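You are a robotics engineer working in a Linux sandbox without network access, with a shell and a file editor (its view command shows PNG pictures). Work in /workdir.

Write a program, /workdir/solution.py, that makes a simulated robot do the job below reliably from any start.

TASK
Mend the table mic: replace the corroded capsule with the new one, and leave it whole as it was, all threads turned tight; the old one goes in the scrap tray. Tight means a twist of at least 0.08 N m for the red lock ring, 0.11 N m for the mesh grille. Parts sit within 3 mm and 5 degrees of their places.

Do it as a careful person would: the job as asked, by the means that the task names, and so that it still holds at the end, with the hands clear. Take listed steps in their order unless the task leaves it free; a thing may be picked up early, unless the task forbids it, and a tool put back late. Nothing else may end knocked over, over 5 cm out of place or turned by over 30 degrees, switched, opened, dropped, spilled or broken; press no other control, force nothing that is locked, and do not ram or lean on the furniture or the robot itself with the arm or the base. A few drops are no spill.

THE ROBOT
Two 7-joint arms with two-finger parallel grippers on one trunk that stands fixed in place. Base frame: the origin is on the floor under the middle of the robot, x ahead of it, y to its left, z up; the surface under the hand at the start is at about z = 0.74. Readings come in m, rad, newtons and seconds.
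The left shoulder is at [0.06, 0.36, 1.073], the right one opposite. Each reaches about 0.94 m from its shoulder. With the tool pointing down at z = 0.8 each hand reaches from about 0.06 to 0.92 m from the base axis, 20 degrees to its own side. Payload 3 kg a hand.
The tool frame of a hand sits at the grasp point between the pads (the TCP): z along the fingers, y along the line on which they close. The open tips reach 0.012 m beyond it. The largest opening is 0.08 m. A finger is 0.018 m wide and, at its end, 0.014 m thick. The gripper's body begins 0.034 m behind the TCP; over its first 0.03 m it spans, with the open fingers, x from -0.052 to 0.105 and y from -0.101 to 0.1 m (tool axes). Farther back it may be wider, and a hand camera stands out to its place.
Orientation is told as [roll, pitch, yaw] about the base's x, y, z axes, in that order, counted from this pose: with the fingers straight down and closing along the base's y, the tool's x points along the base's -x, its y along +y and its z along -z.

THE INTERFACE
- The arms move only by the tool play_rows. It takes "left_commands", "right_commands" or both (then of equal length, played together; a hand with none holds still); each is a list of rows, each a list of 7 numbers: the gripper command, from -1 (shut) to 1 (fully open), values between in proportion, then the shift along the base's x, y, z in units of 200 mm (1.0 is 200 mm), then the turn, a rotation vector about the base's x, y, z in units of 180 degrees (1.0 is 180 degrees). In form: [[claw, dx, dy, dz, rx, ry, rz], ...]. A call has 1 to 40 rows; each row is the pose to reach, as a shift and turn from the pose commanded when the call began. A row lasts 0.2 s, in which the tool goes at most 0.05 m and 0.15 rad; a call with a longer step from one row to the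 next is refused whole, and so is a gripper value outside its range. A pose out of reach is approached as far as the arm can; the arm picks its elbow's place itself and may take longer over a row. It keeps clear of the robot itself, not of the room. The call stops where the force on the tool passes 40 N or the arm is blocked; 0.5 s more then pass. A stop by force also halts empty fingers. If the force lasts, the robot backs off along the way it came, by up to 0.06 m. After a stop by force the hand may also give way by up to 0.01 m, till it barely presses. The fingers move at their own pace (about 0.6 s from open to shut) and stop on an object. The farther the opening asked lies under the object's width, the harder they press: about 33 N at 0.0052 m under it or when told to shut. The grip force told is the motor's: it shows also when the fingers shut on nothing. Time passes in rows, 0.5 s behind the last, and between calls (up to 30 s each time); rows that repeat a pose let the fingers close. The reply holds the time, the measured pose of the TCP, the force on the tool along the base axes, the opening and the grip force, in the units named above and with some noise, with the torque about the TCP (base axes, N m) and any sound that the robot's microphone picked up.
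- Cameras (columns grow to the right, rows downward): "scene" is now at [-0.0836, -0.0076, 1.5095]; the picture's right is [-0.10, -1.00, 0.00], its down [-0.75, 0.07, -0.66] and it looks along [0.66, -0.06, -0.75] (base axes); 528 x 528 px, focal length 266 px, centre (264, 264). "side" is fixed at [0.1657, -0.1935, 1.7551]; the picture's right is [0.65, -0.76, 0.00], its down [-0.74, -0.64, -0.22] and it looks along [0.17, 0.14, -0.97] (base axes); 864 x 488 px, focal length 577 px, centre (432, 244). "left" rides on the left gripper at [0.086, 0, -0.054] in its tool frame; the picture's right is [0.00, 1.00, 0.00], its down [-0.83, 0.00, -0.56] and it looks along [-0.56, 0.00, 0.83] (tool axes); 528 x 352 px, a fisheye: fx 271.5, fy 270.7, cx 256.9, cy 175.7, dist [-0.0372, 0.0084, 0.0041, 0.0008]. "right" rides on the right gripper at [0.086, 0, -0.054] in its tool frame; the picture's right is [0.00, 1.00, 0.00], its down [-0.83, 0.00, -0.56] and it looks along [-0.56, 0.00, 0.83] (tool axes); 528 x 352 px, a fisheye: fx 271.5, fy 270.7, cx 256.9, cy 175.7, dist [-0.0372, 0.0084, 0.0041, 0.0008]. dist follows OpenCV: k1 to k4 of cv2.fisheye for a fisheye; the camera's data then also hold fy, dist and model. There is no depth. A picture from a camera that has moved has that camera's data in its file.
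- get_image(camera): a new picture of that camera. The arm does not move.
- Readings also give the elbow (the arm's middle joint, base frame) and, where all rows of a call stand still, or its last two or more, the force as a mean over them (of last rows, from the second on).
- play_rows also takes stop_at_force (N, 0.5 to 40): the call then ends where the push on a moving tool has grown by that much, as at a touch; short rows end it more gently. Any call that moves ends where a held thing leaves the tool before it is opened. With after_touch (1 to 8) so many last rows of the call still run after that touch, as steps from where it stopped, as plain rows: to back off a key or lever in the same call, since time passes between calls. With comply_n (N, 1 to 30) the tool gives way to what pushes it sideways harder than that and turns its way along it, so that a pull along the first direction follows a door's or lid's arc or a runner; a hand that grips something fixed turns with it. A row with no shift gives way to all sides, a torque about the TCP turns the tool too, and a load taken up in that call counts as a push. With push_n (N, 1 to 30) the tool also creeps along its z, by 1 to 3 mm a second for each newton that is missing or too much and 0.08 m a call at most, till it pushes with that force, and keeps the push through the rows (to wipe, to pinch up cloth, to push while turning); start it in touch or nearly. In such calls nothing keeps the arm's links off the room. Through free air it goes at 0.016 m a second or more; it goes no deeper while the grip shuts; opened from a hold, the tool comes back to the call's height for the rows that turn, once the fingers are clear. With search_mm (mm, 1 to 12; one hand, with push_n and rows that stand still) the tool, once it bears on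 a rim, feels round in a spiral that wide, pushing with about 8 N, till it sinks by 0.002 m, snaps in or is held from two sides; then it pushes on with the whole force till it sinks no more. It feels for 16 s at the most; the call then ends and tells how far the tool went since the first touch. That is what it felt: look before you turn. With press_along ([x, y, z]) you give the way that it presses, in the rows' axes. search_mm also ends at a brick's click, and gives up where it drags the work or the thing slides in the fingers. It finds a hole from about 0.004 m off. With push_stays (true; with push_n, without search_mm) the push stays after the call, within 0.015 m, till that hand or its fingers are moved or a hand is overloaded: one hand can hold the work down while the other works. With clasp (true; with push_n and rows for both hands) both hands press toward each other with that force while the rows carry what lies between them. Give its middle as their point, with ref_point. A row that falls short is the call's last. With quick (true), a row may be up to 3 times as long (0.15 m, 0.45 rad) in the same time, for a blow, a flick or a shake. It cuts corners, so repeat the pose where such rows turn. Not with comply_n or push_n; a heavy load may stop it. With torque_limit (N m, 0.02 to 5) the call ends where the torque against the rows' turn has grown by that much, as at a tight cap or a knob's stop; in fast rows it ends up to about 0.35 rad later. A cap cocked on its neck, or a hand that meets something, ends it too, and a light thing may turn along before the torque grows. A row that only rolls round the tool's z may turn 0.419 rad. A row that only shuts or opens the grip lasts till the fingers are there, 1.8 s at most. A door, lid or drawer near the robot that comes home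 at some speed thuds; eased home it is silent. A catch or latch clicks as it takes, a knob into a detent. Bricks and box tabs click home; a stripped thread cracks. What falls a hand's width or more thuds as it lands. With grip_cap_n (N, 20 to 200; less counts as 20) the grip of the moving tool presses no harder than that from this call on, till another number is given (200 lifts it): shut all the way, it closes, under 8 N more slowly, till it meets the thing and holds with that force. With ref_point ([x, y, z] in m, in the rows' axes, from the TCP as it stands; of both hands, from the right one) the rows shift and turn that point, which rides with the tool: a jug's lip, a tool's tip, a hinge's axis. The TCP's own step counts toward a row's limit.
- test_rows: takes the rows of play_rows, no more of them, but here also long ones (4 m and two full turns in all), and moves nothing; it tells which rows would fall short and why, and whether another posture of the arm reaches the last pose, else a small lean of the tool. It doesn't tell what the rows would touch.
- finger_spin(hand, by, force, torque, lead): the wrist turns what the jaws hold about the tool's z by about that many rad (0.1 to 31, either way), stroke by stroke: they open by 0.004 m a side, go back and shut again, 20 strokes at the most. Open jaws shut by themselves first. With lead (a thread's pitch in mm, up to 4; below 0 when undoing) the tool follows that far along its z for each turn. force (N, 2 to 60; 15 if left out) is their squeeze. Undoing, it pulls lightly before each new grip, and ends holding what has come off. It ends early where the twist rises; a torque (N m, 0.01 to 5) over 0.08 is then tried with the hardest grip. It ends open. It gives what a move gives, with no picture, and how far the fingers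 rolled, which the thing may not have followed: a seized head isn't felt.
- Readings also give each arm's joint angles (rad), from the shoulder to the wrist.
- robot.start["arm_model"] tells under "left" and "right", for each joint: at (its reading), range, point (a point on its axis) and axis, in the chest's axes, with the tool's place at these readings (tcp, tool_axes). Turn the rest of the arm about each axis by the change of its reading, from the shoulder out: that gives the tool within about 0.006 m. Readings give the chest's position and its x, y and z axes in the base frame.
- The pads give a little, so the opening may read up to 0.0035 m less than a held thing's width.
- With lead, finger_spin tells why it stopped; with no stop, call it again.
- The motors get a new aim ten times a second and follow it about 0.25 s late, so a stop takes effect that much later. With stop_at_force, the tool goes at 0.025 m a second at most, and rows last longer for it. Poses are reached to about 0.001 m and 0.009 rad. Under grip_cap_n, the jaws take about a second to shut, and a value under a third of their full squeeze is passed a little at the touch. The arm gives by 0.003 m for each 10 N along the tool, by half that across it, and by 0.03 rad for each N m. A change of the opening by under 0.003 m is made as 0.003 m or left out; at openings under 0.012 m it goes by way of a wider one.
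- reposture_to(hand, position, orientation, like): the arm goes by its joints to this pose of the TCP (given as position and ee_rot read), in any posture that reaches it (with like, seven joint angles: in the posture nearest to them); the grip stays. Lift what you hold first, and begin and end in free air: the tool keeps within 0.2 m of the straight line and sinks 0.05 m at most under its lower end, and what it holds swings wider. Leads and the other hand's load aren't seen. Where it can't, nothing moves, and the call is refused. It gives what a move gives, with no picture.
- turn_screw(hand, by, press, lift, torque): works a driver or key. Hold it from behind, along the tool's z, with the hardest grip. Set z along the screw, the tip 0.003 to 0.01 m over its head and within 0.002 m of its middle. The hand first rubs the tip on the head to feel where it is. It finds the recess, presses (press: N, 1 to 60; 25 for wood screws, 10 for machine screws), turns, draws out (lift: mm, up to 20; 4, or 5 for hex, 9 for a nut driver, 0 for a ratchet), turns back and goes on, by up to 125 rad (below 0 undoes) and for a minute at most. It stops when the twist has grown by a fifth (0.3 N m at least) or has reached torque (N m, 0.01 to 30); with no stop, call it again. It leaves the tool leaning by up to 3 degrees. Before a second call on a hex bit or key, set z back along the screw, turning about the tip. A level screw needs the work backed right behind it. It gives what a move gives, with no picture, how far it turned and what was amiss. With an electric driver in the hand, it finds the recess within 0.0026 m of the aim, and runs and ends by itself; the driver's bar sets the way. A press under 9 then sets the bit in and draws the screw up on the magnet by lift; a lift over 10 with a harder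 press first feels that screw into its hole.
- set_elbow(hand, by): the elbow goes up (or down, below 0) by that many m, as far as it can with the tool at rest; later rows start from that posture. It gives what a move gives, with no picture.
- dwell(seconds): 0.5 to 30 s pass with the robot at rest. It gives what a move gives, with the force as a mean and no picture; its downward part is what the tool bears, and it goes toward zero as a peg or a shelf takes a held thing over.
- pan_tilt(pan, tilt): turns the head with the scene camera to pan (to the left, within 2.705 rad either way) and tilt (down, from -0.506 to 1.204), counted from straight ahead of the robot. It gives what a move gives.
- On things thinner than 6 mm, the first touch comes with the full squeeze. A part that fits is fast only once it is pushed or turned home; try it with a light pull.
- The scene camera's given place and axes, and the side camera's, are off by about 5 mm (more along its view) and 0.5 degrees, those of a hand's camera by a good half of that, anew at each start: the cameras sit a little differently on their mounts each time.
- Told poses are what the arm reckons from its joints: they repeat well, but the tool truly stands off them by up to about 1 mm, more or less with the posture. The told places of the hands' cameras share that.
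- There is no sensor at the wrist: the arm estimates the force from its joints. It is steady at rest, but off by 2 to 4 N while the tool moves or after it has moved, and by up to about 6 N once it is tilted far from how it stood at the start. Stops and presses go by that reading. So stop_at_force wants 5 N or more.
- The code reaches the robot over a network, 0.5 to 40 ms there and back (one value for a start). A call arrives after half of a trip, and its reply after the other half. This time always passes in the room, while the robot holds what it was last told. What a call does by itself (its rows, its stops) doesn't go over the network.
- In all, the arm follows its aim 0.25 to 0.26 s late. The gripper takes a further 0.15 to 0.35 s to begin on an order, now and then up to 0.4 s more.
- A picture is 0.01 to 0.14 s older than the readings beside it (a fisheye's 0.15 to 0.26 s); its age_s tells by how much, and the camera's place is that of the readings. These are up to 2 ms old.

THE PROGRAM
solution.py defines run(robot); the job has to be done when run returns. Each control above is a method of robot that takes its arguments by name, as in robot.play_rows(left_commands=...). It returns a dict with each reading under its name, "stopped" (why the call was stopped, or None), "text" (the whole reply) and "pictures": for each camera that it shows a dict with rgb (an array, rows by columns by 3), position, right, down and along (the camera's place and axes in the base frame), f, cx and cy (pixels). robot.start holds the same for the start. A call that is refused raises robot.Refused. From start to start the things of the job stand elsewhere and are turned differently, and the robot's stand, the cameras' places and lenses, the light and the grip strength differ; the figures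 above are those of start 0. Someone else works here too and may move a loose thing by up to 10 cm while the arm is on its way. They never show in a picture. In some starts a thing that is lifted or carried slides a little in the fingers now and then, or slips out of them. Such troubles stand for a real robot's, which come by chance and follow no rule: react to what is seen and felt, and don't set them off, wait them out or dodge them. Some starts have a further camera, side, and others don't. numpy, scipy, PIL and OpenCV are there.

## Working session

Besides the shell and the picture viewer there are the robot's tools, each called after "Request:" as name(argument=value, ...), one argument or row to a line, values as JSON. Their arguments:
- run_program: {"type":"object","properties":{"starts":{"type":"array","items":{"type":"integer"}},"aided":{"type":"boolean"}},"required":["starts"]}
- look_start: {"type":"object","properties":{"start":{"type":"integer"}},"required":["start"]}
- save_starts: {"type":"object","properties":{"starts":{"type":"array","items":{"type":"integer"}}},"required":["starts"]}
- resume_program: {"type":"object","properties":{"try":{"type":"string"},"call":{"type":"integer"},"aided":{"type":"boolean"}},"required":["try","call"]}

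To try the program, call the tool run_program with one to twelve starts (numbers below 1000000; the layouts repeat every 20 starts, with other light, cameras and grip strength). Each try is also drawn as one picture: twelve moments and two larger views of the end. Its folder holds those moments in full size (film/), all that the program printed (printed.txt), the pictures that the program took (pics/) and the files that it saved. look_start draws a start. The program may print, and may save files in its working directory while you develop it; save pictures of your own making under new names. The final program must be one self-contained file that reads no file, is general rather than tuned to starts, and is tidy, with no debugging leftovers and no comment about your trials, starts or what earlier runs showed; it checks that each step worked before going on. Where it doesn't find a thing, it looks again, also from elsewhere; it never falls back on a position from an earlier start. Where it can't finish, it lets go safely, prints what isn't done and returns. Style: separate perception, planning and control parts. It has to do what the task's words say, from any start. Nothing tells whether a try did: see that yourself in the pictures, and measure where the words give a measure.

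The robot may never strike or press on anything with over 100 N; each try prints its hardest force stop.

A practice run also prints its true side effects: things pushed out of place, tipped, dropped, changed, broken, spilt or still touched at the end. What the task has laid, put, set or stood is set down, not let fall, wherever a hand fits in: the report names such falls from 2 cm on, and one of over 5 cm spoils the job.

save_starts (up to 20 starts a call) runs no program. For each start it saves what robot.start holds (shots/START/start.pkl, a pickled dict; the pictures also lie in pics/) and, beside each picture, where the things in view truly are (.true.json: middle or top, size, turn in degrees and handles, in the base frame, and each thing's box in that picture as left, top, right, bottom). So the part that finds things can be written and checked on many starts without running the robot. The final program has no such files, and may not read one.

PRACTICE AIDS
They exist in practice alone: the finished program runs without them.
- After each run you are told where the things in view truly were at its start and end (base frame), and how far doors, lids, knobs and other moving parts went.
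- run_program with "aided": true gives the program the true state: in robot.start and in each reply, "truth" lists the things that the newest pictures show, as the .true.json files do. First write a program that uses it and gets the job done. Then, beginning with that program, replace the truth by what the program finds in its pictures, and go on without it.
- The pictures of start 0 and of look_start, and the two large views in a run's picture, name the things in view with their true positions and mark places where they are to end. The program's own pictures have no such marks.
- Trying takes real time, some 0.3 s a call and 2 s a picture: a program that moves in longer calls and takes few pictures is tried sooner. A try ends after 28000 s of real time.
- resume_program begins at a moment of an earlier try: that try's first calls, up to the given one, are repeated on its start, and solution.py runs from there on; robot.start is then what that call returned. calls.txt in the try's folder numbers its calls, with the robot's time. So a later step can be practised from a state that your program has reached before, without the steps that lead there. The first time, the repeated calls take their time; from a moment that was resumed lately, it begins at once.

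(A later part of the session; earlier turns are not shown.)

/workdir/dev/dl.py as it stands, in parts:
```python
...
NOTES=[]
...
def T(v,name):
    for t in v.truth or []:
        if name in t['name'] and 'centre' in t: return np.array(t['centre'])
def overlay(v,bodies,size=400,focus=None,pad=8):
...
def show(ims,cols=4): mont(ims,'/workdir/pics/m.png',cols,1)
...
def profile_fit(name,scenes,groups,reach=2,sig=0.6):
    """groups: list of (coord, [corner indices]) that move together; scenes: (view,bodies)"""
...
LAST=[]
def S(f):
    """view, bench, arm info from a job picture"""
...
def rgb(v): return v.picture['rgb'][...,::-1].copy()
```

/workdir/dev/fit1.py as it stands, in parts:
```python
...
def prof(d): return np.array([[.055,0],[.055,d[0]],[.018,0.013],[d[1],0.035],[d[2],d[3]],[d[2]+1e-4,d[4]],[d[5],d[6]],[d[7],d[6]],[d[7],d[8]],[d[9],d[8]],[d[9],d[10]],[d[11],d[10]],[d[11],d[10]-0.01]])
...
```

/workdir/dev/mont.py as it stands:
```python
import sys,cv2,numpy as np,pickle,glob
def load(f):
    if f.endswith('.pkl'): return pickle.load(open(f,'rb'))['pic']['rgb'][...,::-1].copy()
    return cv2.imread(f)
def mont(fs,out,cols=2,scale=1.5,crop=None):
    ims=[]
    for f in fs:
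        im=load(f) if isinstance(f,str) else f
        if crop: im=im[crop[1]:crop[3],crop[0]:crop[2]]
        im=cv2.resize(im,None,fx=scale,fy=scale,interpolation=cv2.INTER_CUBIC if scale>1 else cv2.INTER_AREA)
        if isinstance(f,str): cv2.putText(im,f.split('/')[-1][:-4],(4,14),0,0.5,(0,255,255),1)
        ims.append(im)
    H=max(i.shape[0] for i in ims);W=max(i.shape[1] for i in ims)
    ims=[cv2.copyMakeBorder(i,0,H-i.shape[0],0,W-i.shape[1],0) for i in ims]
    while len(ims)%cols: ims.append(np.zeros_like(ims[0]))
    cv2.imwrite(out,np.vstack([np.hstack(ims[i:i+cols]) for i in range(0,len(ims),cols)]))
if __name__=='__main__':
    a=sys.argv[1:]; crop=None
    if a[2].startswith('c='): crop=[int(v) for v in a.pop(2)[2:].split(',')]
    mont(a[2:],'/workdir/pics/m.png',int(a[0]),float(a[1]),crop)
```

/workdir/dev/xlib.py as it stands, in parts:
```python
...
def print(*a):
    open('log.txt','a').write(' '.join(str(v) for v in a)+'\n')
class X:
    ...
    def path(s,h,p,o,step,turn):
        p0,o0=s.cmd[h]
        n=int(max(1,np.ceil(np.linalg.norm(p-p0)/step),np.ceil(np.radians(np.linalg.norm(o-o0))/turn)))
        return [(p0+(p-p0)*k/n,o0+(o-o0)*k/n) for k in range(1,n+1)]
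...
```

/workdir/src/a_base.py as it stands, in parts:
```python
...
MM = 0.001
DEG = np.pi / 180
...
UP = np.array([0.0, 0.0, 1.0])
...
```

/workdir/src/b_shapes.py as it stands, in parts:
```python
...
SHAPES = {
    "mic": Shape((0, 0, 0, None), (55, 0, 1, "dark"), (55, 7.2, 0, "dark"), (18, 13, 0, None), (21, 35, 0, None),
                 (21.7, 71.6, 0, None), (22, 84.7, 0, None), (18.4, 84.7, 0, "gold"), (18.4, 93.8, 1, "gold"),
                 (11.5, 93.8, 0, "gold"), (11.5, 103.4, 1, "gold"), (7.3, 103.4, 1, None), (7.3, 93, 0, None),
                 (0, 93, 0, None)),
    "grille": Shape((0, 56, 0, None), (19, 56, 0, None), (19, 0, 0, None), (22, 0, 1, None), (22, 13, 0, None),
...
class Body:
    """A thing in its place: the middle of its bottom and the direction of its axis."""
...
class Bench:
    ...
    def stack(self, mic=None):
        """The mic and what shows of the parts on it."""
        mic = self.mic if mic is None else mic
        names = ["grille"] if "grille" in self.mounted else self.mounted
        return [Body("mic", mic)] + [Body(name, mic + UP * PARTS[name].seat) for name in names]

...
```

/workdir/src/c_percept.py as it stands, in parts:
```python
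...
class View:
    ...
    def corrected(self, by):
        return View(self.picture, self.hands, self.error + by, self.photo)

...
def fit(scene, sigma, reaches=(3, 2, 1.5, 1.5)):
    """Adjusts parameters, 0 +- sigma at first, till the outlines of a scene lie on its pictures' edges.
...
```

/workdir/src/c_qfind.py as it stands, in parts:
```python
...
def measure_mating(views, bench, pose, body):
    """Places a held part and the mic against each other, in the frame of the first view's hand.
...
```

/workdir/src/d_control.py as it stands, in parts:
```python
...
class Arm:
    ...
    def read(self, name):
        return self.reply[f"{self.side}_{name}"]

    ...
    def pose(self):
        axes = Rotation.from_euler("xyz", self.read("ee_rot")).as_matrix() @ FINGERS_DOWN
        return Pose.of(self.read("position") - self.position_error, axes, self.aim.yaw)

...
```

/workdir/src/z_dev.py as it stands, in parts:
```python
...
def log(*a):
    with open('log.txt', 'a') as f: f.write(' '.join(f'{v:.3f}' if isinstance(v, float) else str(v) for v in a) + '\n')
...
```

```bash
cd /workdir && cat > dev/lg.sh <<'EOF'
#!/bin/bash
# lg.sh run from to : compact log lines
sed -n "$2,$3p" /workdir/runs/$1/log.txt | grep -v "^nest 0\|^mic 0\|^foam 0\|^grille 0\|^ring 0\|^old capsule 0\|^new capsule 0" | sed "s/; the commanded pose.*//; s/{'stop_at_force': 7.0}/SF/; s/the force on the tool changed by as much as was asked/force/; s/(left hand)://; s/(right hand)://" | cut -c1-${4:-170}
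EOF
chmod +x dev/lg.sh; for d in runs/020_*; do echo $d; grep -n "!!!!!\|^twist\|^lowered\|T table mic" $d/log.txt | cut -c1-90 | tr '\n' '|' | sed 's/  */ /g'; echo; done
```

```text
runs/020_start120
8: T table mic [0.32, -0.145, 0.8] yaw -90.0 tilt 0|259:lowered True 2.253|318:lowered True 3.983|354:twist 2.949 0.070|359:twist 2.977 0.070|363:twist 2.991 0.110|367:twist 3.005 0.050|371:twist 3.019 0.130|375:twist 3.033 0.560|419:lowered False -0.843|461:lowered True 4.528|495:twist 2.949 0.090|499:twist 2.963 0.110|503:twist 2.977 0.060|507:twist 2.991 0.170|511:twist 3.005 0.300|518: T table mic [0.32, -0.147, 0.8] yaw -90.0 tilt 0|
runs/020_start121
8: T table mic [0.42, -0.045, 0.8] yaw -90.0 tilt 0|149: T table mic [0.422, -0.043, 0.8] yaw -85.0 tilt 0|257:lowered True 1.301|311:lowered True 4.179|348:twist 2.977 0.100|352:twist 2.991 0.130|356:twist 3.005 0.350|382:!!!!! the foam slipped out of the fingers|405:!!!!! no pose for the next step is within reach|408:!!!!! no pose for the next step is within reach|410:!!!!! no pose for the next step is within reach|
runs/020_start123
8: T table mic [0.32, 0.005, 0.8] yaw -90.0 tilt 0|74: T table mic [0.319, 0.005, 0.8] yaw -88.0 tilt 0|233:!!!!! the new capsule is not to be seen in the hand|288:lowered True 1.521|348:lowered True 3.962|383:twist 2.949 0.130|387:twist 2.963 0.040|391:twist 2.977 -0.040|395:twist 2.991 0.120|399:twist 3.005 0.090|403:twist 3.019 0.370|419:!!!!! the foam slipped out of the fingers|474:lowered False -3.474|512:lowered True 3.971|517: T table mic [0.317, 0.004, 0.8] yaw -87.0 tilt 0|548:twist 2.963 0.110|552:twist 2.977 0.080|556:twist 2.991 0.170|560:twist 3.005 0.200|
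runs/020_start126
8: T table mic [0.52, -0.195, 0.8] yaw -90.0 tilt 0|269:lowered True 1.556|322:lowered True 3.794|361:twist 2.963 0.070|365:twist 2.977 0.090|369:twist 2.991 0.060|373:twist 3.005 0.150|377:twist 3.019 0.080|381:twist 3.033 0.480|397:!!!!! the foam slipped out of the fingers|441:lowered True 4.292|474:twist 2.894 0.020|483:twist 2.977 0.140|487:twist 2.991 0.170|
runs/020_start129
8: T table mic [0.47, -0.045, 0.8] yaw -90.0 tilt 0|77: T table mic [0.471, -0.045, 0.8] yaw -81.0 tilt 0|154: T table mic [0.472, -0.043, 0.8] yaw -80.0 tilt 0|266:lowered True 1.474|320:lowered True 3.668|353:twist 2.908 0.030|359:twist 2.949 0.010|364:twist 2.977 0.050|368:twist 2.991 0.120|372:twist 3.005 0.090|376:twist 3.019 0.390|431:lowered True 0.300|476:lowered True 3.260|510:twist 2.908 0.000|514:twist 2.922 0.020|518:twist 2.936 -0.020|524:twist 2.977 0.130|528:twist 2.991 0.160|532:twist 3.005 0.120|536:twist 3.019 0.350|544: T table mic [0.473, -0.041, 0.8] yaw -86.0 tilt 0|
runs/020_start135
8: T table mic [0.32, -0.045, 0.8] yaw -90.0 tilt 0|150: T table mic [0.321, -0.044, 0.8] yaw -88.0 tilt 0|239:lowered True 9.845|246:lowered True 9.845|251:lowered True 9.645|258:lowered True 9.745|262:lowered True 9.945|285:lowered True 9.756|292:lowered True 9.656|297:lowered True 9.656|301:lowered True 9.756|306:lowered True 9.656|321:lowered True 9.664|328:lowered True 9.564|332:lowered True 9.664|339:lowered True 9.764|345:lowered True 9.464|347:!!!!! the new capsule does not go onto the mic|399:lowered True 9.895|404:lowered True 9.795|410:lowered True 9.795|415:lowered True 9.895|422:lowered True 9.795|435:lowered True 9.613|439:lowered True 9.913|444:lowered True 9.713|449:lowered True 9.613|454:lowered True 9.713|470:lowered True 8.992|476:lowered True 9.892|483:lowered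 True 8.992|489:lowered True 9.892|494:lowered True 1.892|554:lowered True 3.550|593:twist 2.977 0.040|597:twist 2.991 0.120|601:twist 3.005 0.090|605:twist 3.019 0.410|612: T table mic [0.321, -0.043, 0.8] yaw -90.0 tilt 0|639:lowered True 0.307|682:lowered True 4.143|717:twist 2.963 0.040|721:twist 2.977 0.160|725:twist 2.991 0.190|
```

```bash
cd /workdir && dev/lg.sh 020_start121 362 404 200; echo; dev/lg.sh 020_start123 411 424; echo;  dev/lg.sh 020_start126 390 402
```

```text
      T red lock ring [0.422, -0.042, 0.852] yaw -14.0 tilt 0
#280 test_rows every row is in reach cpu 1.3
#281 443.6 l 3 [0.4791, 0.3201, 0.825] [-165.1, 0.1, -0.1] F [-1.18, -1.88, 1.26] Tz -0.08 w 0.0464 g 0.0   
#282 446.6 l 12 [0.4793, 0.32, 0.7696] [-165.1, 0.1, -0.1] F [0.6, -5.7, -1.8] Tz 0.05 w 0.0464 g 0.0 SF  
#283 447.7 l 1 [0.4793, 0.3201, 0.7696] [-165.1, 0.1, -0.1] F [0.5, -5.52, -2.24] Tz 0.08 w 0.0308 g 0.9   
#284 448.6 l 2 [0.4793, 0.3201, 0.7696] [-165.1, 0.1, -0.1] F [0.37, -5.39, -2.48] Tz 0.07 w 0.0308 g 0.8   
#285 451.0 l 9 [0.4792, 0.3206, 0.9208] [-165.1, 0.2, -0.1] F [-0.9, -4.5, -0.8] Tz -0.13 w 0.0308 g 0.8   
#287 456.6 l 25 [0.4197, -0.0435, 0.9104] [0.2, 0.0, -0.1] F [-1.32, -3.58, 0.4] Tz 0.03 w 0.0308 g 0.8   
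#288 pic x047 left 
      T yellow foam liner [0.421, -0.043, 0.906] yaw 77.0 tilt 0
#290 461.5 r 19 [0.4635, -0.2, 0.9473] [105.0, -42.1, 0.0] F [-0.87, 1.74, -1.89] Tz -0.09 w 0.0796 g 0.1   
#291 462.6 l 3 [0.4228, -0.0416, 0.9105] [0.2, 0.0, -0.1] F [-1.25, -2.3, -0.86] Tz -0.17 w 0.0308 g 1.0   
#292 463.8 l 3 [0.4223, -0.0416, 0.9108] [0.2, 0.0, -0.1] F [-0.91, -1.86, -0.14] Tz -0.11 w 0.0308 g 0.2   
!!!!! the foam slipped out of the fingers
#293 464.9 l 1 [0.4223, -0.0416, 0.9109] [-0.3, 0.0, -0.1] F [-1.34, -1.49, -0.35] Tz -0.09 w 0.0458 g 0.0   
#295 469.7 l 21 [0.4192, 0.5122, 1.0939] [-0.3, 0.0, 0.0] F [1.05, -3.44, -0.81] Tz -0.02 w 0.0458 g 0.0   
#296 471.2 l 1 [0.4192, 0.5122, 1.094] [-0.3, 0.0, 0.0] F [1.16, -4.25, -0.84] Tz -0.03 w 0.0796 g 0.1   
#298 475.6 r 19 [0.4194, -0.5101, 1.0932] [0.0, 0.2, -0.1] F [0.3, 2.88, -1.35] Tz -0.12 w 0.0796 g 0.1   
===== search ['foam']
#300 480.0 l 19 [0.3838, -0.0412, 0.9344] [0.1, -19.9, 0.1] F [-1.78, -4.12, -0.58] Tz 0.12 w 0.0796 g 0.1   
#301 pic x048 left 
      T yellow foam liner [0.427, -0.035, 0.886] yaw 81.0 tilt 34
on mic foam 0.201 0.372 0.340 [ 0.01  -0.013  0.34 ]
#303 485.1 l 20 [0.4447, -0.0107, 0.9348] [-125.9, -19.9, 0.2] F [-0.16, -3.37, -2.02] Tz -0.12 w 0.0796 g 0.0   
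#304 pic x049 left 
on mic foam 0.628 0.438 9.416 [ 0.017 -0.004  0.416]
#306 490.2 l 21 [0.4548, 0.0764, 1.0194] [-0.4, 19.9, -0.2] F [0.19, -3.05, -0.3] Tz -0.24 w 0.0796 g 0.0   
#307 pic x050 left 
===== put_on ['foam']

#313 test_rows every row is in reach cpu 1.4
#314 494.6 l 3 [0.3763, 0.2535, 0.825] [-165.0, -0.1, 0.0] F [0.86, 1.24, -0.49] Tz 0.07 w 0.0465 g 0.0   
#315 497.5 l 12 [0.3763, 0.2534, 0.7695] [-165.0, -0.1, 0.0] F [-0.9, 0.5, 1.9] Tz -0.05 w 0.0465 g 0.1 SF  
#316 498.9 l 1 [0.3764, 0.2534, 0.7695] [-165.0, -0.1, 0.0] F [-0.81, 0.48, 1.86] Tz -0.05 w 0.0235 g 8.4  ['stopped in row 1  the held thing left the tool
#317 499.8 l 2 [0.3764, 0.2534, 0.7695] [-165.0, -0.1, 0.0] F [-0.82, 0.45, 1.87] Tz -0.05 w 0.0309 g 1.5   
#318 502.2 l 9 [0.3755, 0.2536, 0.9211] [-165.0, 0.1, 0.1] F [0.1, 0.1, -1.8] Tz 0.04 w 0.03 g 0.0   
!!!!! the foam slipped out of the fingers
#319 503.3 l 1 [0.3755, 0.2536, 0.921] [-165.0, 0.1, 0.1] F [-0.04, 0.02, -1.56] Tz 0.04 w 0.045 g 0.0   
#321 508.8 l 25 [0.4203, 0.5083, 1.0941] [-0.1, -0.1, -0.1] F [-0.97, 0.15, -0.31] Tz 0.03 w 0.045 g 0.0   
#322 509.9 l 1 [0.4203, 0.5083, 1.0941] [-0.1, -0.1, -0.1] F [-1.12, -0.03, -0.41] Tz 0.03 w 0.08 g 0.1   
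===== search ['foam']
#324 514.1 l 18 [0.2797, 0.0043, 0.9342] [0.1, -20.0, -0.2] F [1.04, 1.33, -0.06] Tz -0.1 w 0.08 g 0.1   

#299 474.7 l 3 [0.5484, 0.1543, 0.8232] [-179.8, 0.2, -0.1] F [-0.14, 1.61, 0.08] Tz -0.11 w 0.049 g 0.2   
#300 477.7 l 12 [0.5487, 0.1542, 0.7679] [-179.8, 0.2, -0.1] F [0.6, 0.0, 1.8] Tz -0.08 w 0.049 g 0.1 SF  
#301 478.8 l 1 [0.5487, 0.1543, 0.7678] [-179.8, 0.2, -0.1] F [0.64, -0.05, 1.67] Tz -0.07 w 0.0304 g 1.3   
#302 479.4 l 2 [0.5487, 0.1543, 0.7678] [-179.8, 0.2, -0.1] F [0.63, -0.04, 1.63] Tz -0.07 w 0.0301 g 0.9  ['stopped in row 1  the held thing left the tool
#303 480.1 l 1 [0.5488, 0.1543, 0.7679] [-179.8, 0.2, -0.1] F [0.7, 0.0, 1.7] Tz -0.08 w 0.0301 g 0.5   
#304 482.4 l 9 [0.5487, 0.1548, 0.9188] [-179.7, 0.2, 0.0] F [1.8, 0.2, 0.5] Tz -0.07 w 0.0301 g 0.8   
#306 488.5 l 27 [0.5183, -0.1961, 0.9092] [-0.3, 0.3, 0.1] F [0.9, -0.31, 0.98] Tz -0.03 w 0.0301 g 0.3   
!!!!! the foam slipped out of the fingers
#307 489.6 l 1 [0.5182, -0.1961, 0.9092] [-0.3, 0.3, 0.1] F [0.93, -0.44, 0.73] Tz -0.01 w 0.0453 g 0.0   
#309 495.2 l 25 [0.4184, 0.5078, 1.0926] [0.1, 0.0, 0.2] F [-0.22, -0.82, 1.02] Tz -0.07 w 0.0453 g 0.0   
#310 496.4 l 1 [0.4185, 0.5078, 1.0926] [0.1, 0.0, 0.2] F [-0.44, -1.12, 0.86] Tz -0.05 w 0.08 g 0.0   
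===== search ['foam']
#312 501.6 l 23 [0.4798, -0.1955, 0.9325] [-0.1, -20.2, 0.1] F [0.66, -0.24, 0.34] Tz -0.27 w 0.08 g 0.0   
```

```bash
cd /workdir && dev/lg.sh 020_start135 208 250 200; grep -n "CHECK\|^mating" runs/020_start135/log.txt | cut -c1-200; dev/lg.sh 020_start135 462 500 200
```

```text
#158 249.2 r 3 [0.442, -0.1082, 0.8089] [160.4, 34.1, 0.2] F [-0.31, -0.98, 0.54] Tz -0.02 w 0.0312 g 0.1   
#159 251.9 r 11 [0.4708, -0.1184, 0.7639] [160.4, 34.0, 0.2] F [-0.5, -0.7, 0.5] Tz 0.07 w 0.0312 g 0.0 SF  
#160 252.8 r 1 [0.4708, -0.1182, 0.764] [159.9, 34.1, 0.2] F [-0.04, -0.66, 0.96] Tz 0.01 w 0.0159 g 37.9   
#161 254.9 r 8 [0.4707, -0.119, 0.8893] [159.9, 34.1, 0.2] F [0.2, -0.5, -0.7] Tz -0.22 w 0.0159 g 38.3   
#163 259.8 r 22 [0.3254, -0.0506, 0.8911] [119.7, -63.4, 0.3] F [-0.01, 0.54, -1.0] Tz 0.15 w 0.0159 g 38.1   
#164 pic x030 right 
      T new capsule [0.322, -0.045, 0.883] yaw -70.0 tilt 1
#166 265.2 l 22 [0.4147, 0.0528, 0.9149] [-134.8, -42.1, -0.1] F [0.32, 1.35, 0.96] Tz 0.14 w 0.0797 g 0.1   
#167 266.3 r 3 [0.3245, -0.0487, 0.8902] [119.7, -63.4, 0.2] F [-1.4, -0.57, -1.36] Tz 0.04 w 0.0159 g 38.3   
#168 pic x031 right 
      T new capsule [0.321, -0.043, 0.882] yaw -70.0 tilt 1
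#169 pic x032 left 
mating 0.362 0.627 mic [ 0.036 -0.134 -0.016] part [ 1.159  0.403 -0.922  3.639  8.714] aside [ 0.001  0.023 -0.326 -0.001 -0.026  0.082]
   CHECK part-mic est [  0.867  -2.25  133.52 ] true [  0.   1. 133.] tilt 0.627 1
#170 268.2 r 3 [0.3242, -0.0471, 0.8901] [120.9, -63.8, -1.1] F [-0.99, 0.91, -1.15] Tz 0.14 w 0.0159 g 38.1   
#171 269.3 r 3 [0.3237, -0.046, 0.8901] [120.9, -63.8, -1.1] F [-0.87, 0.37, -0.1] Tz 0.08 w 0.0159 g 37.8   
#172 270.4 r 3 [0.3237, -0.0472, 0.8899] [120.3, -63.8, -1.0] F [-0.82, 0.16, -1.93] Tz 0.01 w 0.0159 g 37.7   
#173 pic x033 right 
      T new capsule [0.321, -0.041, 0.882] yaw -71.0 tilt 1
#174 pic x034 left 
mating 0.366 0.613 mic [ 0.127 -0.503 -0.041] part [ 0.697 -0.12  -0.729 -0.85   0.546] aside [-0.     0.022 -0.405 -0.001 -0.021  0.035]
   CHECK part-mic est [ -0.06   -0.3   133.323] true [  0.   3. 133.] tilt 0.180 1
#175 272.3 r 3 [0.3239, -0.0468, 0.8789] [121.1, -63.5, -1.8] F [-1.7, 2.2, 0.2] Tz 0.35 w 0.0159 g 38.0 SF  
#176 273.6 r 11 [0.324, -0.047, 0.878] [121.1, -63.5, -1.8] F [-2.3, 0.1, 0.3] Tz 0.14 w 0.0159 g 38.4 SF ["stopped in row 4  force
lowered True 9.845
#177 274.3 r 1 [0.324, -0.0471, 0.8787] [121.1, -63.5, -1.8] F [-2.8, 0.4, 0.2] Tz -0.03 w 0.0159 g 37.6   
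#178 275.4 r 3 [0.3243, -0.0477, 0.8794] [120.7, -63.6, -1.1] F [-2.1, 1.25, -1.7] Tz -0.03 w 0.0159 g 37.5   
#179 276.5 r 3 [0.3243, -0.0476, 0.8794] [120.7, -63.6, -1.1] F [-2.13, 0.4, -1.55] Tz -0.06 w 0.0159 g 38.7   
#180 277.6 r 3 [0.3248, -0.0465, 0.8796] [120.7, -63.6, -1.1] F [-0.99, 0.2, -1.26] Tz 0.02 w 0.0159 g 37.5   
#181 279.0 r 11 [0.3249, -0.0464, 0.878] [120.8, -63.6, -1.1] F [-2.4, -1.0, -0.3] Tz -0.12 w 0.0159 g 38.1 SF ["stopped in row 4  force
#182 280.1 r 10 [0.3249, -0.0465, 0.878] [120.8, -63.6, -1.1] F [-2.1, -0.5, 0.4] Tz -0.09 w 0.0159 g 37.9 SF ["stopped in row 3  force
lowered True 9.845
#183 280.8 r 1 [0.3249, -0.0464, 0.8788] [120.7, -63.6, -1.1] F [-2.1, -0.7, -1.6] Tz -0.15 w 0.0159 g 38.4   
#184 281.9 r 3 [0.3233, -0.0475, 0.8793] [120.7, -63.6, -1.1] F [-1.68, 1.38, -1.36] Tz -0.13 w 0.0159 g 37.8   
#185 283.1 r 11 [0.3234, -0.0476, 0.8778] [120.8, -63.6, -1.1] F [-1.1, 1.6, -0.1] Tz 0.03 w 0.0159 g 37.6 SF ["stopped in row 3  force
#186 284.2 r 10 [0.3234, -0.0476, 0.8778] [120.8, -63.6, -1.1] F [-2.0, 0.3, -0.6] Tz -0.09 w 0.0159 g 37.9 SF ["stopped in row 3  force
225:mating 0.362 0.627 mic [ 0.036 -0.134 -0.016] part [ 1.159  0.403 -0.922  3.639  8.714] aside [ 0.001  0.023 -0.326 -0.001 -0.026  0.082]
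226:   CHECK part-mic est [  0.867  -2.25  133.52 ] true [  0.   1. 133.] tilt 0.627 1
235:mating 0.366 0.613 mic [ 0.127 -0.503 -0.041] part [ 0.697 -0.12  -0.729 -0.85   0.546] aside [-0.     0.022 -0.405 -0.001 -0.021  0.035]
236:   CHECK part-mic est [ -0.06   -0.3   133.323] true [  0.   3. 133.] tilt 0.180 1
271:mating 0.385 0.641 mic [ 0.246 -0.877 -0.076] part [ 0.522  0.126 -0.118  2.443 -1.619] aside [-0.001  0.006 -0.993 -0.004 -0.001  0.012]
272:   CHECK part-mic est [ -0.355   1.168 133.051] true [  0.   3. 132.] tilt 0.075 1
279:mating 0.403 0.620 mic [ 0.062 -0.215  0.017] part [ 0.386 -0.077 -0.689 -0.653 -1.57 ] aside [-0.001  0.013 -0.348 -0.001 -0.01   0.048]
280:   CHECK part-mic est [  0.698  -2.04  132.819] true [  0.   1. 132.] tilt 0.059 1
314:mating 0.392 0.634 mic [ 0.014 -0.042 -0.031] part [ 0.273  0.057 -0.333 -2.649 -3.617] aside [ 0.    -0.009 -0.118 -0.     0.009 -0.011]
315:   CHECK part-mic est [  0.058  -0.549 133.13 ] true [  0.   2. 133.] tilt 0.146 0
386:mating 0.371 0.650 mic [ 0.252 -0.822 -0.039] part [ 1.095  0.293 -1.148  5.599 -0.321] aside [ 0.     0.023 -0.64  -0.002 -0.023  0.038]
387:   CHECK part-mic est [  0.867  -2.305 132.163] true [  1.   1. 132.] tilt 0.481 0
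393:mating 0.343 0.633 mic [ 0.214 -0.654 -0.037] part [ 1.379  0.217 -1.603  2.148  1.402] aside [ 0.     0.039 -0.856 -0.002 -0.036  0.075]
394:   CHECK part-mic est [  0.17   -0.811 133.795] true [  0.   2. 133.] tilt 0.173 1
429:mating 0.385 0.644 mic [ 0.052 -0.159 -0.022] part [ 0.154  0.045 -0.341 -2.197 -1.784] aside [-0.     0.032 -0.539 -0.002 -0.025  0.084]
430:   CHECK part-mic est [  0.445  -0.285 133.316] true [  0.   2. 133.] tilt 0.518 1
463:mating 0.362 0.633 mic [ 0.424 -1.433 -0.05 ] part [ 0.263 -0.12  -0.246  1.001  1.986] aside [-0.002  0.027 -1.352 -0.005 -0.016  0.036]
464:   CHECK part-mic est [ -0.609   0.301 133.414] true [  0.   2. 133.] tilt 0.277 1
547:mating 0.587 0.706 mic [-0.17   0.051 -0.065] part [ 0.839  0.878 -0.134 -7.775  0.625] aside [ 0.002 -0.006 -0.215 -0.    -0.007  0.02 ]
548:   CHECK part-mic est [ -0.171   1.101 149.177] true [  0.   1. 148.] tilt 0.231 1
632:mating 0.671 0.711 mic [-0.015 -0.094 -0.076] part [  0.143   0.      0.328 -16.065  -0.001] aside [-0.    -0.025  0.094 -0.001  0.016 -0.004]
633:   CHECK part-mic est [  0.779   0.485 157.422] true [  1.   1. 157.] tilt 0.814 0
672:mating 0.532 0.766 mic [-0.025  0.3   -0.202] part [-0.317  1.124 -0.334  2.446 -1.654] aside [ 0.003  0.019  0.071  0.001 -0.003  0.07 ]
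673:   CHECK part-mic est [  0.156   0.97  187.246] true [  0.   2. 186.] tilt 0.275 0
mating 0.362 0.633 mic [ 0.424 -1.433 -0.05 ] part [ 0.263 -0.12  -0.246  1.001  1.986] aside [-0.002  0.027 -1.352 -0.005 -0.016  0.036]
   CHECK part-mic est [ -0.609   0.301 133.414] true [  0.   2. 133.] tilt 0.277 1
#346 467.9 r 3 [0.3243, -0.0491, 0.8917] [119.7, -63.8, 0.4] F [-2.51, 1.5, -2.86] Tz -0.05 w 0.0159 g 38.1   
#347 469.1 r 3 [0.3253, -0.049, 0.8918] [120.5, -64.1, -0.7] F [-1.53, 2.73, -2.87] Tz 0.1 w 0.0159 g 37.5   
#348 470.2 r 3 [0.3251, -0.049, 0.8807] [120.5, -64.1, -0.7] F [-1.6, 1.7, 0.7] Tz 0.23 w 0.0159 g 37.9 SF  
#349 471.3 r 11 [0.325, -0.049, 0.8791] [120.5, -64.1, -0.7] F [-1.4, 0.3, -1.3] Tz 0.09 w 0.0159 g 38.5 SF ["stopped in row 3  force
#350 472.3 r 10 [0.3249, -0.0497, 0.8785] [120.5, -64.1, -0.7] F [-1.1, 0.2, -0.5] Tz 0.15 w 0.0159 g 38.1 SF ["stopped in row 3  force
lowered True 8.992
#351 473.0 r 1 [0.3247, -0.0494, 0.8803] [120.4, -64.1, -0.7] F [-2.3, 1.6, -2.2] Tz 0.02 w 0.0159 g 38.0   
#352 474.1 r 3 [0.3254, -0.0481, 0.8814] [119.3, -63.7, 0.6] F [-2.42, 1.31, -1.99] Tz -0.07 w 0.0159 g 37.8   
#353 475.2 r 3 [0.3257, -0.0492, 0.8814] [120.5, -64.1, -0.7] F [-1.35, 1.81, -1.51] Tz 0.04 w 0.0159 g 38.3   
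#354 476.4 r 11 [0.3257, -0.049, 0.8795] [120.5, -64.1, -0.7] F [-1.1, 3.5, -0.8] Tz 0.22 w 0.0159 g 37.7 SF ["stopped in row 3  force
#355 477.5 r 10 [0.3255, -0.049, 0.8794] [120.4, -64.1, -0.7] F [-2.6, 1.9, -0.1] Tz 0.11 w 0.0159 g 38.1 SF ["stopped in row 3  force
lowered True 9.892
#356 478.2 r 1 [0.3256, -0.0491, 0.8807] [120.4, -64.1, -0.7] F [-2.9, 2.6, -1.4] Tz -0.02 w 0.0159 g 38.5   
#357 479.3 r 3 [0.3247, -0.0483, 0.8808] [119.8, -63.7, 0.6] F [-2.48, 2.19, -2.82] Tz -0.02 w 0.0159 g 37.9   
#358 480.4 r 3 [0.3248, -0.0488, 0.8807] [120.3, -63.9, -0.3] F [-2.11, 1.64, -1.76] Tz 0.0 w 0.0159 g 37.9   
#359 481.5 r 3 [0.3236, -0.0494, 0.8807] [120.3, -63.9, -0.3] F [-2.71, 0.75, -2.5] Tz -0.07 w 0.0159 g 38.1   
#360 482.7 r 11 [0.3237, -0.0493, 0.8786] [120.3, -63.9, -0.3] F [-0.5, 1.9, 0.1] Tz 0.17 w 0.0159 g 38.4 SF ["stopped in row 3  force
#361 483.7 r 9 [0.3239, -0.0498, 0.8785] [120.3, -63.9, -0.3] F [-2.8, 2.9, -1.4] Tz -0.03 w 0.0159 g 38.3 SF ["stopped in row 3  force
lowered True 8.992
#362 484.4 r 1 [0.324, -0.0491, 0.8808] [120.3, -63.9, -0.3] F [-1.6, 2.8, -1.0] Tz -0.06 w 0.0159 g 38.2   
#363 485.5 r 3 [0.3244, -0.048, 0.8807] [120.3, -63.9, -0.3] F [-2.58, 2.33, -2.26] Tz -0.13 w 0.0159 g 38.4   
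#364 486.6 r 3 [0.3254, -0.0476, 0.8809] [119.8, -63.9, -0.3] F [-1.62, 1.14, -1.73] Tz -0.08 w 0.0159 g 38.4   
#365 487.7 r 3 [0.3246, -0.0482, 0.8807] [119.3, -63.9, 0.8] F [-0.84, 1.69, -2.48] Tz 0.04 w 0.0159 g 37.5   
#366 488.9 r 11 [0.3245, -0.0481, 0.8794] [119.3, -64.0, 0.8] F [-2.3, 1.1, -0.9] Tz -0.04 w 0.0159 g 38.2 SF ["stopped in row 3  force
lowered True 9.892
#367 489.6 r 1 [0.3245, -0.0479, 0.8804] [119.3, -63.9, 0.8] F [-2.5, 0.9, -1.8] Tz -0.1 w 0.0159 g 38.6   
#368 490.7 r 3 [0.3251, -0.0499, 0.8814] [120.3, -63.9, -0.3] F [-2.69, 1.64, -2.16] Tz -0.11 w 0.0159 g 38.2   
#369 493.1 r 11 [0.3248, -0.0496, 0.8714] [120.3, -63.9, -0.3] F [-1.7, 0.3, 1.8] Tz 0.08 w 0.0159 g 37.5 SF ["stopped in row 9  force
#370 494.2 r 4 [0.3248, -0.0496, 0.8714] [120.3, -63.9, -0.3] F [-2.0, 0.8, 2.0] Tz 0.05 w 0.0159 g 38.0 SF ["stopped in row 3  force
lowered True 1.892
#371 495.3 r 1 [0.3248, -0.0497, 0.8712] [120.5, -64.4, -0.5] F [-1.67, 0.9, 1.76] Tz 0.1 w 0.0319 g 0.0   
#372 497.0 r 6 [0.3501, -0.0927, 0.8955] [120.5, -64.4, -0.6] F [-2.3, 3.1, -0.9] Tz -0.11 w 0.0319 g 0.0   
#373 pic x053 left 
      T new capsule [0.322, -0.044, 0.862] yaw -70.0 tilt 0
on mic new capsule 0.372 0.352 0.433 [ 0.01  -0.014 -0.567]
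#375 502.5 l 24 [0.4204, 0.511, 1.0948] [-0.1, -0.3, 0.2] F [0.27, 0.57, 1.01] Tz -0.05 w 0.0797 g 0.1   
```

```bash
cd /workdir && cat > dev/mate.py <<'EOF'
import sys; sys.path.insert(0,'/workdir/dev')
from dl import *
def mate(run,k,draw=True):
    v,B=S('%s/x%03d'%(run,k)); w,_=S('%s/x%03d'%(run,k+1))
    del NOTES[:]
    res=measure_mating([v,w],B,v.hands[0].pose,v.load)
    return v,w,B,res
if __name__=='__main__':
    run,k=sys.argv[1],int(sys.argv[2])
    v,w,B,res=mate(run,k)
    for n in NOTES: print(n)
    sc=LAST[0] if LAST else [(v,B.stack(),[v.load]),(v,[v.load],B.stack()),(w,B.stack(),[v.load]),(w,[v.load],B.stack())]
    ims=[]
    for i in (0,2):
        view=sc[i][0]; bodies=sc[i][1]+sc[i+1][1]
        ims+=[overlay(view,bodies,520,focus=sc[i+1][1][0],pad=40),cv2.resize(rgb(view),None,fx=520/352,fy=520/352)]
    show([np.hstack(ims[:2]),np.hstack(ims[2:])],1)
EOF
python3 dev/mate.py 020_start135 33
```

```text
('mic', np.float64(0.36406857327781195), np.float64(0.511520737327189), array([0., 0., 0.]))
('mic', np.float64(0.46161871322912595), np.float64(0.66796875), array([-0., -0., -0.]))
('mating', np.float64(0.36612501358341526), np.float64(0.6134699853587116), 'mic', array([ 0.13, -0.5 , -0.04]), 'part', array([ 0.7 , -0.12, -0.73, -0.85,  0.55]), 'aside', array([-0.  ,  0.02, -0.41, -0.  , -0.02,  0.03]))
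```

View /workdir/pics/m.png

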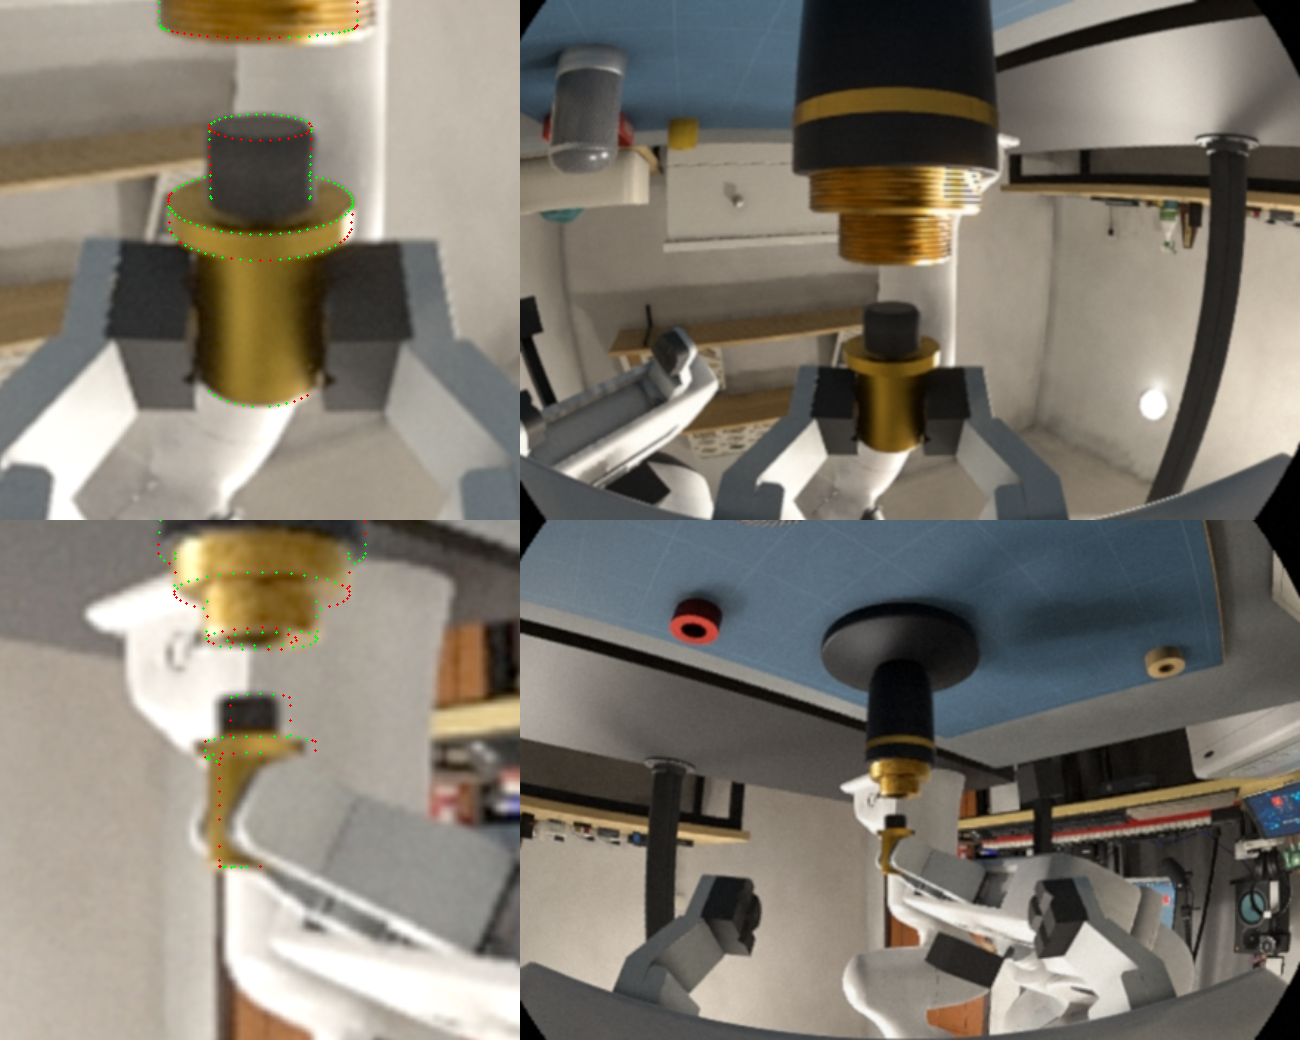

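```bash
cd /workdir && for d in runs/020_*; do echo $d; grep "T new capsule\|T scrap tray" $d/log.txt | head -5 | cut -c9-70 | tr '\n' '|'; echo; grep "^on mic" $d/log.txt | cut -c8-40 | sed 's/ \[.*//' | tr '\n' '|'; echo; done; grep -B2 -A1 "40 N\|passed\|blocked" runs/020_start135/log.txt | cut -c1-260 | head -20; dev/lg.sh 020_start123 224 236 200;  dev/lg.sh 020_start129 58 66
```

```text
runs/020_start120
new capsule [0.346, -0.232, 0.76] yaw 147.0 tilt 98|scrap tray [0.475, 0.185, 0.76] yaw -90.0 tilt 0|new capsule [0.345, -0.234, 0.76] yaw -163.0 tilt 98|new capsule [0.275, 0.162, 0.885] yaw -165.0 tilt 96|new capsule [0.275, 0.162, 0.76] yaw -168.0 tilt 98|
grille 0.599 0.793 -0.078|foam 0.855 0.990 0.330|ring 0.611 0.962 -0.210|old capsule 0.371 0.655 -0.544|new capsule 0.387 0.575 0.979|ring 0.395 0.656 3.222|ring 0.561 0.861 3.089|foam 0.609 0.843 -0.143|grille 0.558 0.663 3.988|grille 0.615 0.836 1.284|grille 0.501 0.752 0.068|
runs/020_start121
new capsule [0.601, -0.247, 0.751] yaw -68.0 tilt 98|scrap tray [0.575, 0.285, 0.76] yaw -90.0 tilt 0|new capsule [0.372, -0.17, 0.885] yaw 10.0 tilt 98|new capsule [0.372, -0.169, 0.76] yaw 10.0 tilt 98|new capsule [0.423, -0.044, 0.882] yaw -48.0 tilt 0|
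grille 0.560 0.745 0.168|foam 0.871 1.000 0.258|ring 0.659 0.953 -0.229|old capsule 0.277 0.652 -0.779|new capsule 0.376 0.524 1.438|ring 0.470 0.875 3.361|ring 0.560 0.892 3.113|foam 0.201 0.372 0.340|foam 0.628 0.438 9.416|
runs/020_start123
new capsule [0.433, -0.1, 0.76] yaw -59.0 tilt 98|scrap tray [0.475, 0.335, 0.76] yaw -90.0 tilt 0|new capsule [0.317, 0.004, 0.88] yaw -55.0 tilt 7|new capsule [0.319, 0.003, 0.88] yaw -54.0 tilt 7|new capsule [0.318, 0.005, 0.882] yaw -54.0 tilt 0|
grille 0.518 0.626 2.348|foam 0.882 0.969 0.009|ring 0.615 0.972 0.022|old capsule 0.263 0.703 -0.266|new capsule 0.272 0.342 0.334|new capsule 0.521 0.792 0.192|ring 0.431 0.852 3.582|ring 0.566 0.925 3.222|foam 0.129 0.297 31.057|foam 0.097 0.341 0.292|foam 0.664 0.922 0.222|grille 0.458 0.640 4.247|grille 0.675 0.890 2.912|grille 0.549 0.763 0.456|
runs/020_start126
new capsule [0.659, -0.284, 0.76] yaw -43.0 tilt 98|scrap tray [0.675, 0.135, 0.76] yaw -90.0 tilt 0|new capsule [0.657, -0.286, 0.76] yaw -92.0 tilt 98|new capsule [0.576, -0.317, 0.886] yaw 15.0 tilt 89|new capsule [0.576, -0.315, 0.76] yaw 81.0 tilt 98|
grille 0.525 0.689 0.246|foam 0.865 0.990 0.411|ring 0.640 0.981 -0.129|old capsule 0.333 0.685 -0.885|new capsule 0.404 0.702 1.545|ring 0.408 0.787 2.428|ring 0.574 0.832 2.771|foam 0.779 0.965 0.134|grille 0.533 0.628 3.742|grille 0.639 0.851 3.228|grille 0.516 0.755 -0.064|
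runs/020_start129
new capsule [0.618, -0.199, 0.76] yaw -32.0 tilt 98|scrap tray [0.625, 0.285, 0.76] yaw -90.0 tilt 0|new capsule [0.617, -0.201, 0.76] yaw -81.0 tilt 98|new capsule [0.607, -0.039, 0.886] yaw -61.0 tilt 95|new capsule [0.608, -0.039, 0.76] yaw -50.0 tilt 98|
grille 0.583 0.665 -0.142|foam 0.877 1.000 0.444|ring 0.638 0.943 -0.151|old capsule 0.235 0.591 -0.799|new capsule 0.401 0.560 1.082|ring 0.442 0.820 3.322|ring 0.555 0.862 2.934|foam 0.691 0.980 0.128|grille 0.517 0.581 3.458|grille 0.647 0.663 4.630|grille 0.580 0.795 -0.005|
runs/020_start135
new capsule [0.482, -0.119, 0.76] yaw 161.0 tilt 98|scrap tray [0.475, 0.285, 0.76] yaw -90.0 tilt 0|new capsule [0.481, -0.121, 0.76] yaw -149.0 tilt 98|new capsule [0.322, -0.045, 0.883] yaw -70.0 tilt 1|new capsule [0.321, -0.043, 0.882] yaw -70.0 tilt 1|
grille 0.551 0.684 -0.056|foam 0.871 0.958 0.375|ring 0.623 0.991 -0.274|old capsule 0.256 0.593 -1.072|new capsule 0.372 0.352 0.433|new capsule 0.551 0.772 1.147|ring 0.406 0.812 2.482|ring 0.574 0.906 2.946|foam 0.669 0.963 -0.156|grille 0.544 0.622 2.759|grille 0.649 0.848 3.174|grille 0.578 0.758 0.041|
new capsule 0.430 0.727 [(0.31, [0.5, -0.9, -0.1]), (0.31, [0.5, -0.9, -0.1]), (0.08, [0.3, -0.9, -0.1]), (0.06, [0.0, 0.0, 1.0])]
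#279 391.7 r 3 [0.3207, -0.2019, 0.8088] [-60.8, 34.0, -0.3] F [-2.34, 0.03, -0.67] Tz 0.01 w 0.038 g 0.0   
#280 394.7 r 11 [0.3064, -0.1755, 0.7645] [-60.2, 34.0, 0.0] F [-1.7, 2.1, -1.3] Tz 0.0 w 0.038 g 0.1 {'stop_at_force': 7.0} ['stopped in row 11 (right hand): the force on the tool passed its limit at 40 N (the readings are from after the stop); the commanded 
#281 395.6 r 1 [0.3056, -0.1753, 0.7639] [-60.3, 34.0, 0.0] F [-1.3, 1.6, -1.6] Tz -0.05 w 0.038 g 0.1 {'stop_at_force': 7.0} ['stopped in row 1 (right hand): the force on the tool passed its limit at 40 N (the readings are from after the stop); the commanded 
#282 396.7 r 1 [0.3056, -0.1754, 0.7639] [-60.3, 34.0, 0.0] F [-1.07, 0.59, -0.99] Tz -0.08 w 0.0159 g 37.7   
mating 0.406 0.608 mic [-0.01   0.008  0.013] part [-0.883 -0.412  0.81  15.591 -2.306] aside [-0.001  0.017 -0.188 -0.002 -0.005  0.002]
   CHECK part-mic est [  1.511  -1.607 131.494] true [  1.  -1. 131.] tilt 6.970 7
#173 274.9 r 3 [0.3206, 0.0024, 0.8913] [135.6, -68.7, -0.5] F [1.49, 1.77, -3.14] Tz 0.11 w 0.016 g 33.1   
#174 pic x033 right 
      T new capsule [0.318, 0.005, 0.882] yaw -54.0 tilt 0
#175 pic x034 left 
!!!!! the new capsule is not to be seen in the hand
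#177 280.1 l 22 [0.42, 0.5083, 1.094] [0.0, -0.1, -0.1] F [0.02, 1.43, -0.44] Tz 0.03 w 0.0797 g 0.1   
#178 282.0 r 7 [0.3204, 0.0023, 0.9597] [135.6, -68.7, -0.6] F [0.3, 0.0, -2.3] Tz -0.06 w 0.016 g 32.8   
#179 test_rows right hand would fall short: row 4, 5, 6 (row 4: joint 1 at its end (1 is at the shoulder); short by 0.045 m and 0.436 rad; another posture of the arm reaches the last po 
#45 58.5 l 3 [0.4701, -0.0449, 0.9178] [126.4, -0.2, -0.1] F [-1.5, -0.9, -1.0] Tz 0.03 w 0.058 g 0.1   
#46 60.8 l 8 [0.4711, -0.0439, 0.8819] [125.9, 0.2, 0.2] F [-1.0, 0.2, -0.7] Tz 0.04 w 0.058 g 0.0 SF  
#47 61.9 l 3 [0.4708, -0.0441, 0.8822] [126.0, 0.2, 0.2] F [-0.89, -1.0, -0.98] Tz 0.02 w 0.058 g 0.0   
#48 63.0 l 3 [0.4709, -0.045, 0.8824] [126.5, -0.2, 0.0] F [-0.41, -0.3, -2.2] Tz 0.01 w 0.058 g 0.0   
#49 64.7 l 1 [0.4704, -0.0454, 0.8824] [126.4, -0.2, -0.1] F [-2.87, 0.27, -1.47] Tz 0.05 w 0.0433 g 37.0   
#50 68.8 l 18 [0.4707, -0.0449, 0.883] [54.4, -0.1, 0.0] F [0.3, 1.6, -2.2] Tz -0.02 w 0.0432 g 36.4   
#51 72.7 l 15 [0.4702, -0.0452, 0.8835] [125.6, 0.2, -0.1] F [-1.7, -0.7, -2.3] Tz 0.15 w 0.0582 g 0.1   
#52 74.8 l 1 [0.4712, -0.0444, 0.8831] [126.2, 0.2, 0.0] F [-0.54, -0.28, -2.37] Tz 0.1 w 0.0426 g 37.2   
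#53 78.9 l 18 [0.4706, -0.0445, 0.884] [54.3, 0.2, 0.1] F [-0.9, -1.4, -2.3] Tz -0.01 w 0.0426 g 36.5   
```

```bash
cd /workdir && cat > dev/prof.py <<'EOF'
import sys; sys.path.insert(0,'/workdir/dev')
from dl import *
import dl
runs=[os.path.basename(d) for d in sorted(glob.glob('/workdir/runs/020_*'))]
data=[]
for run in runs:
    off=None; mic_t=None
    for f in sorted(glob.glob(f'/workdir/runs/{run}/x*.pkl')):
        k=os.path.basename(f)[:4]
        if 'scene' in f: continue
        v,B=S(f'{run}/{k}')
        t=T(v,'table mic')
        if t is not None: mic_t=np.r_[t[:2],0.749]
        if not v.error.any() or mic_t is None: continue
        if off is None:
            off=B.mic-mic_t; print(run,'frame offset',off*1000)
        if t is None: 
            c=T(v,'capsule')
            continue
        mic=mic_t+off
        if np.linalg.norm(v.eye-mic-UP*0.1)>0.22: continue
        if 'lifted' in open(f'/workdir/runs/{run}/log.txt').read().split(f'pic {k}')[1].split('#')[0]: continue
        names=B.mounted
        top=names[-1] if names else None
        tn={'old capsule':'corroded','new capsule':'new capsule'}.get(top,top)
        if top:
            c=T(v,tn)
            if c is None or abs(c[2]-{'grille':.868,'foam':.874,'ring':.852}.get(top,.860))>0.0006: continue
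        data.append((v,B,mic,run,k))
print(len(data))
pickle.dump([(r,k,m) for v,B,m,r,k in data],open('/tmp/prof.pkl','wb'))
def scenes():
    out=[]
    for v,B,mic,run,k in data:
        others=[v.load] if v.load else []
        x,share=fit(lambda x:[(v.corrected(np.r_[x[:2],0,x[2:]]),B.stack(mic),others)],[1*MM,1*MM,.1*DEG,.1*DEG,.1*DEG],(4,3,2,1.5))
        out.append((v.corrected(np.r_[x[:2],0,x[2:]]),B.stack(mic)+others,share))
    return out
G={'mic':[(0,[3]),(0,[4]),(0,[5]),(0,[6]),(1,[6,7]),(0,[7,8]),(1,[8,9]),(0,[9,10]),(1,[10,11]),(0,[11,12]),(0,[1,2]),(1,[2])],
   'grille':[(0,[3,4]),(1,[4,5]),(0,[5,6]),(1,[6]),(0,[7,8]),(1,[7]),(1,[8]),(0,[9]),(0,[10]),(1,[10]),(1,[11]),(1,[12])]}
for it in range(3):
    sc=scenes(); print('share',np.mean([s for _,_,s in sc]),np.min([s for _,_,s in sc]))
    for n in G: sec=profile_fit(n,[(v,b) for v,b,_ in sc],G[n])
for n in G: print(n,(SHAPES[n].section/MM).round(1).tolist())
sc=scenes()
pick=[i for i,(v,B,m,r,k) in enumerate(data) if not B.mounted][:4]+[i for i,(v,B,m,r,k) in enumerate(data) if 'grille' in B.mounted and np.linalg.norm(v.eye-m-UP*0.12)<0.19][::5][:4]
show([overlay(sc[i][0],sc[i][1],380,focus=(Body('ring',data[i][2]+UP*0.085) if not data[i][1].mounted else sc[i][1][1]),pad=28 if not data[i][1].mounted else 8) for i in pick],4)
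EOF
time python3 dev/prof.py
```

```text
020_start120 frame offset [-0.82  1.19  0.11]
020_start121 frame offset [ 0.5  -1.23 -0.17]
020_start123 frame offset [-1.01  0.64 -0.33]
020_start126 frame offset [ 0.07  1.29 -1.04]
020_start129 frame offset [-0.38 -0.61 -0.16]
020_start135 frame offset [ 0.66 -0.7  -1.32]
129
share 0.6351585326812454 0.0
share 0.6848881297758866 0.0
share 0.7033145047626562 0.0
mic [[0.0, 0.0], [54.9, 0.0], [54.9, 7.6], [19.2, 13.0], [21.9, 35.0], [21.9, 71.6], [21.8, 84.9], [18.5, 84.9], [18.5, 93.6], [11.3, 93.6], [11.3, 103.5], [7.6, 103.5], [7.6, 93.0], [0.0, 93.0]]
grille [[0.0, 56.0], [19.0, 56.0], [19.0, 0.0], [21.8, 0.0], [21.8, 13.0], [21.4, 13.1], [21.4, 56.2], [22.1, 57.4], [22.1, 58.4], [19.6, 62.6], [13.9, 65.6], [7.0, 67.9], [0.0, 68.5]]
real	0m33.180s
user	0m30.335s
sys	0m1.670s
```

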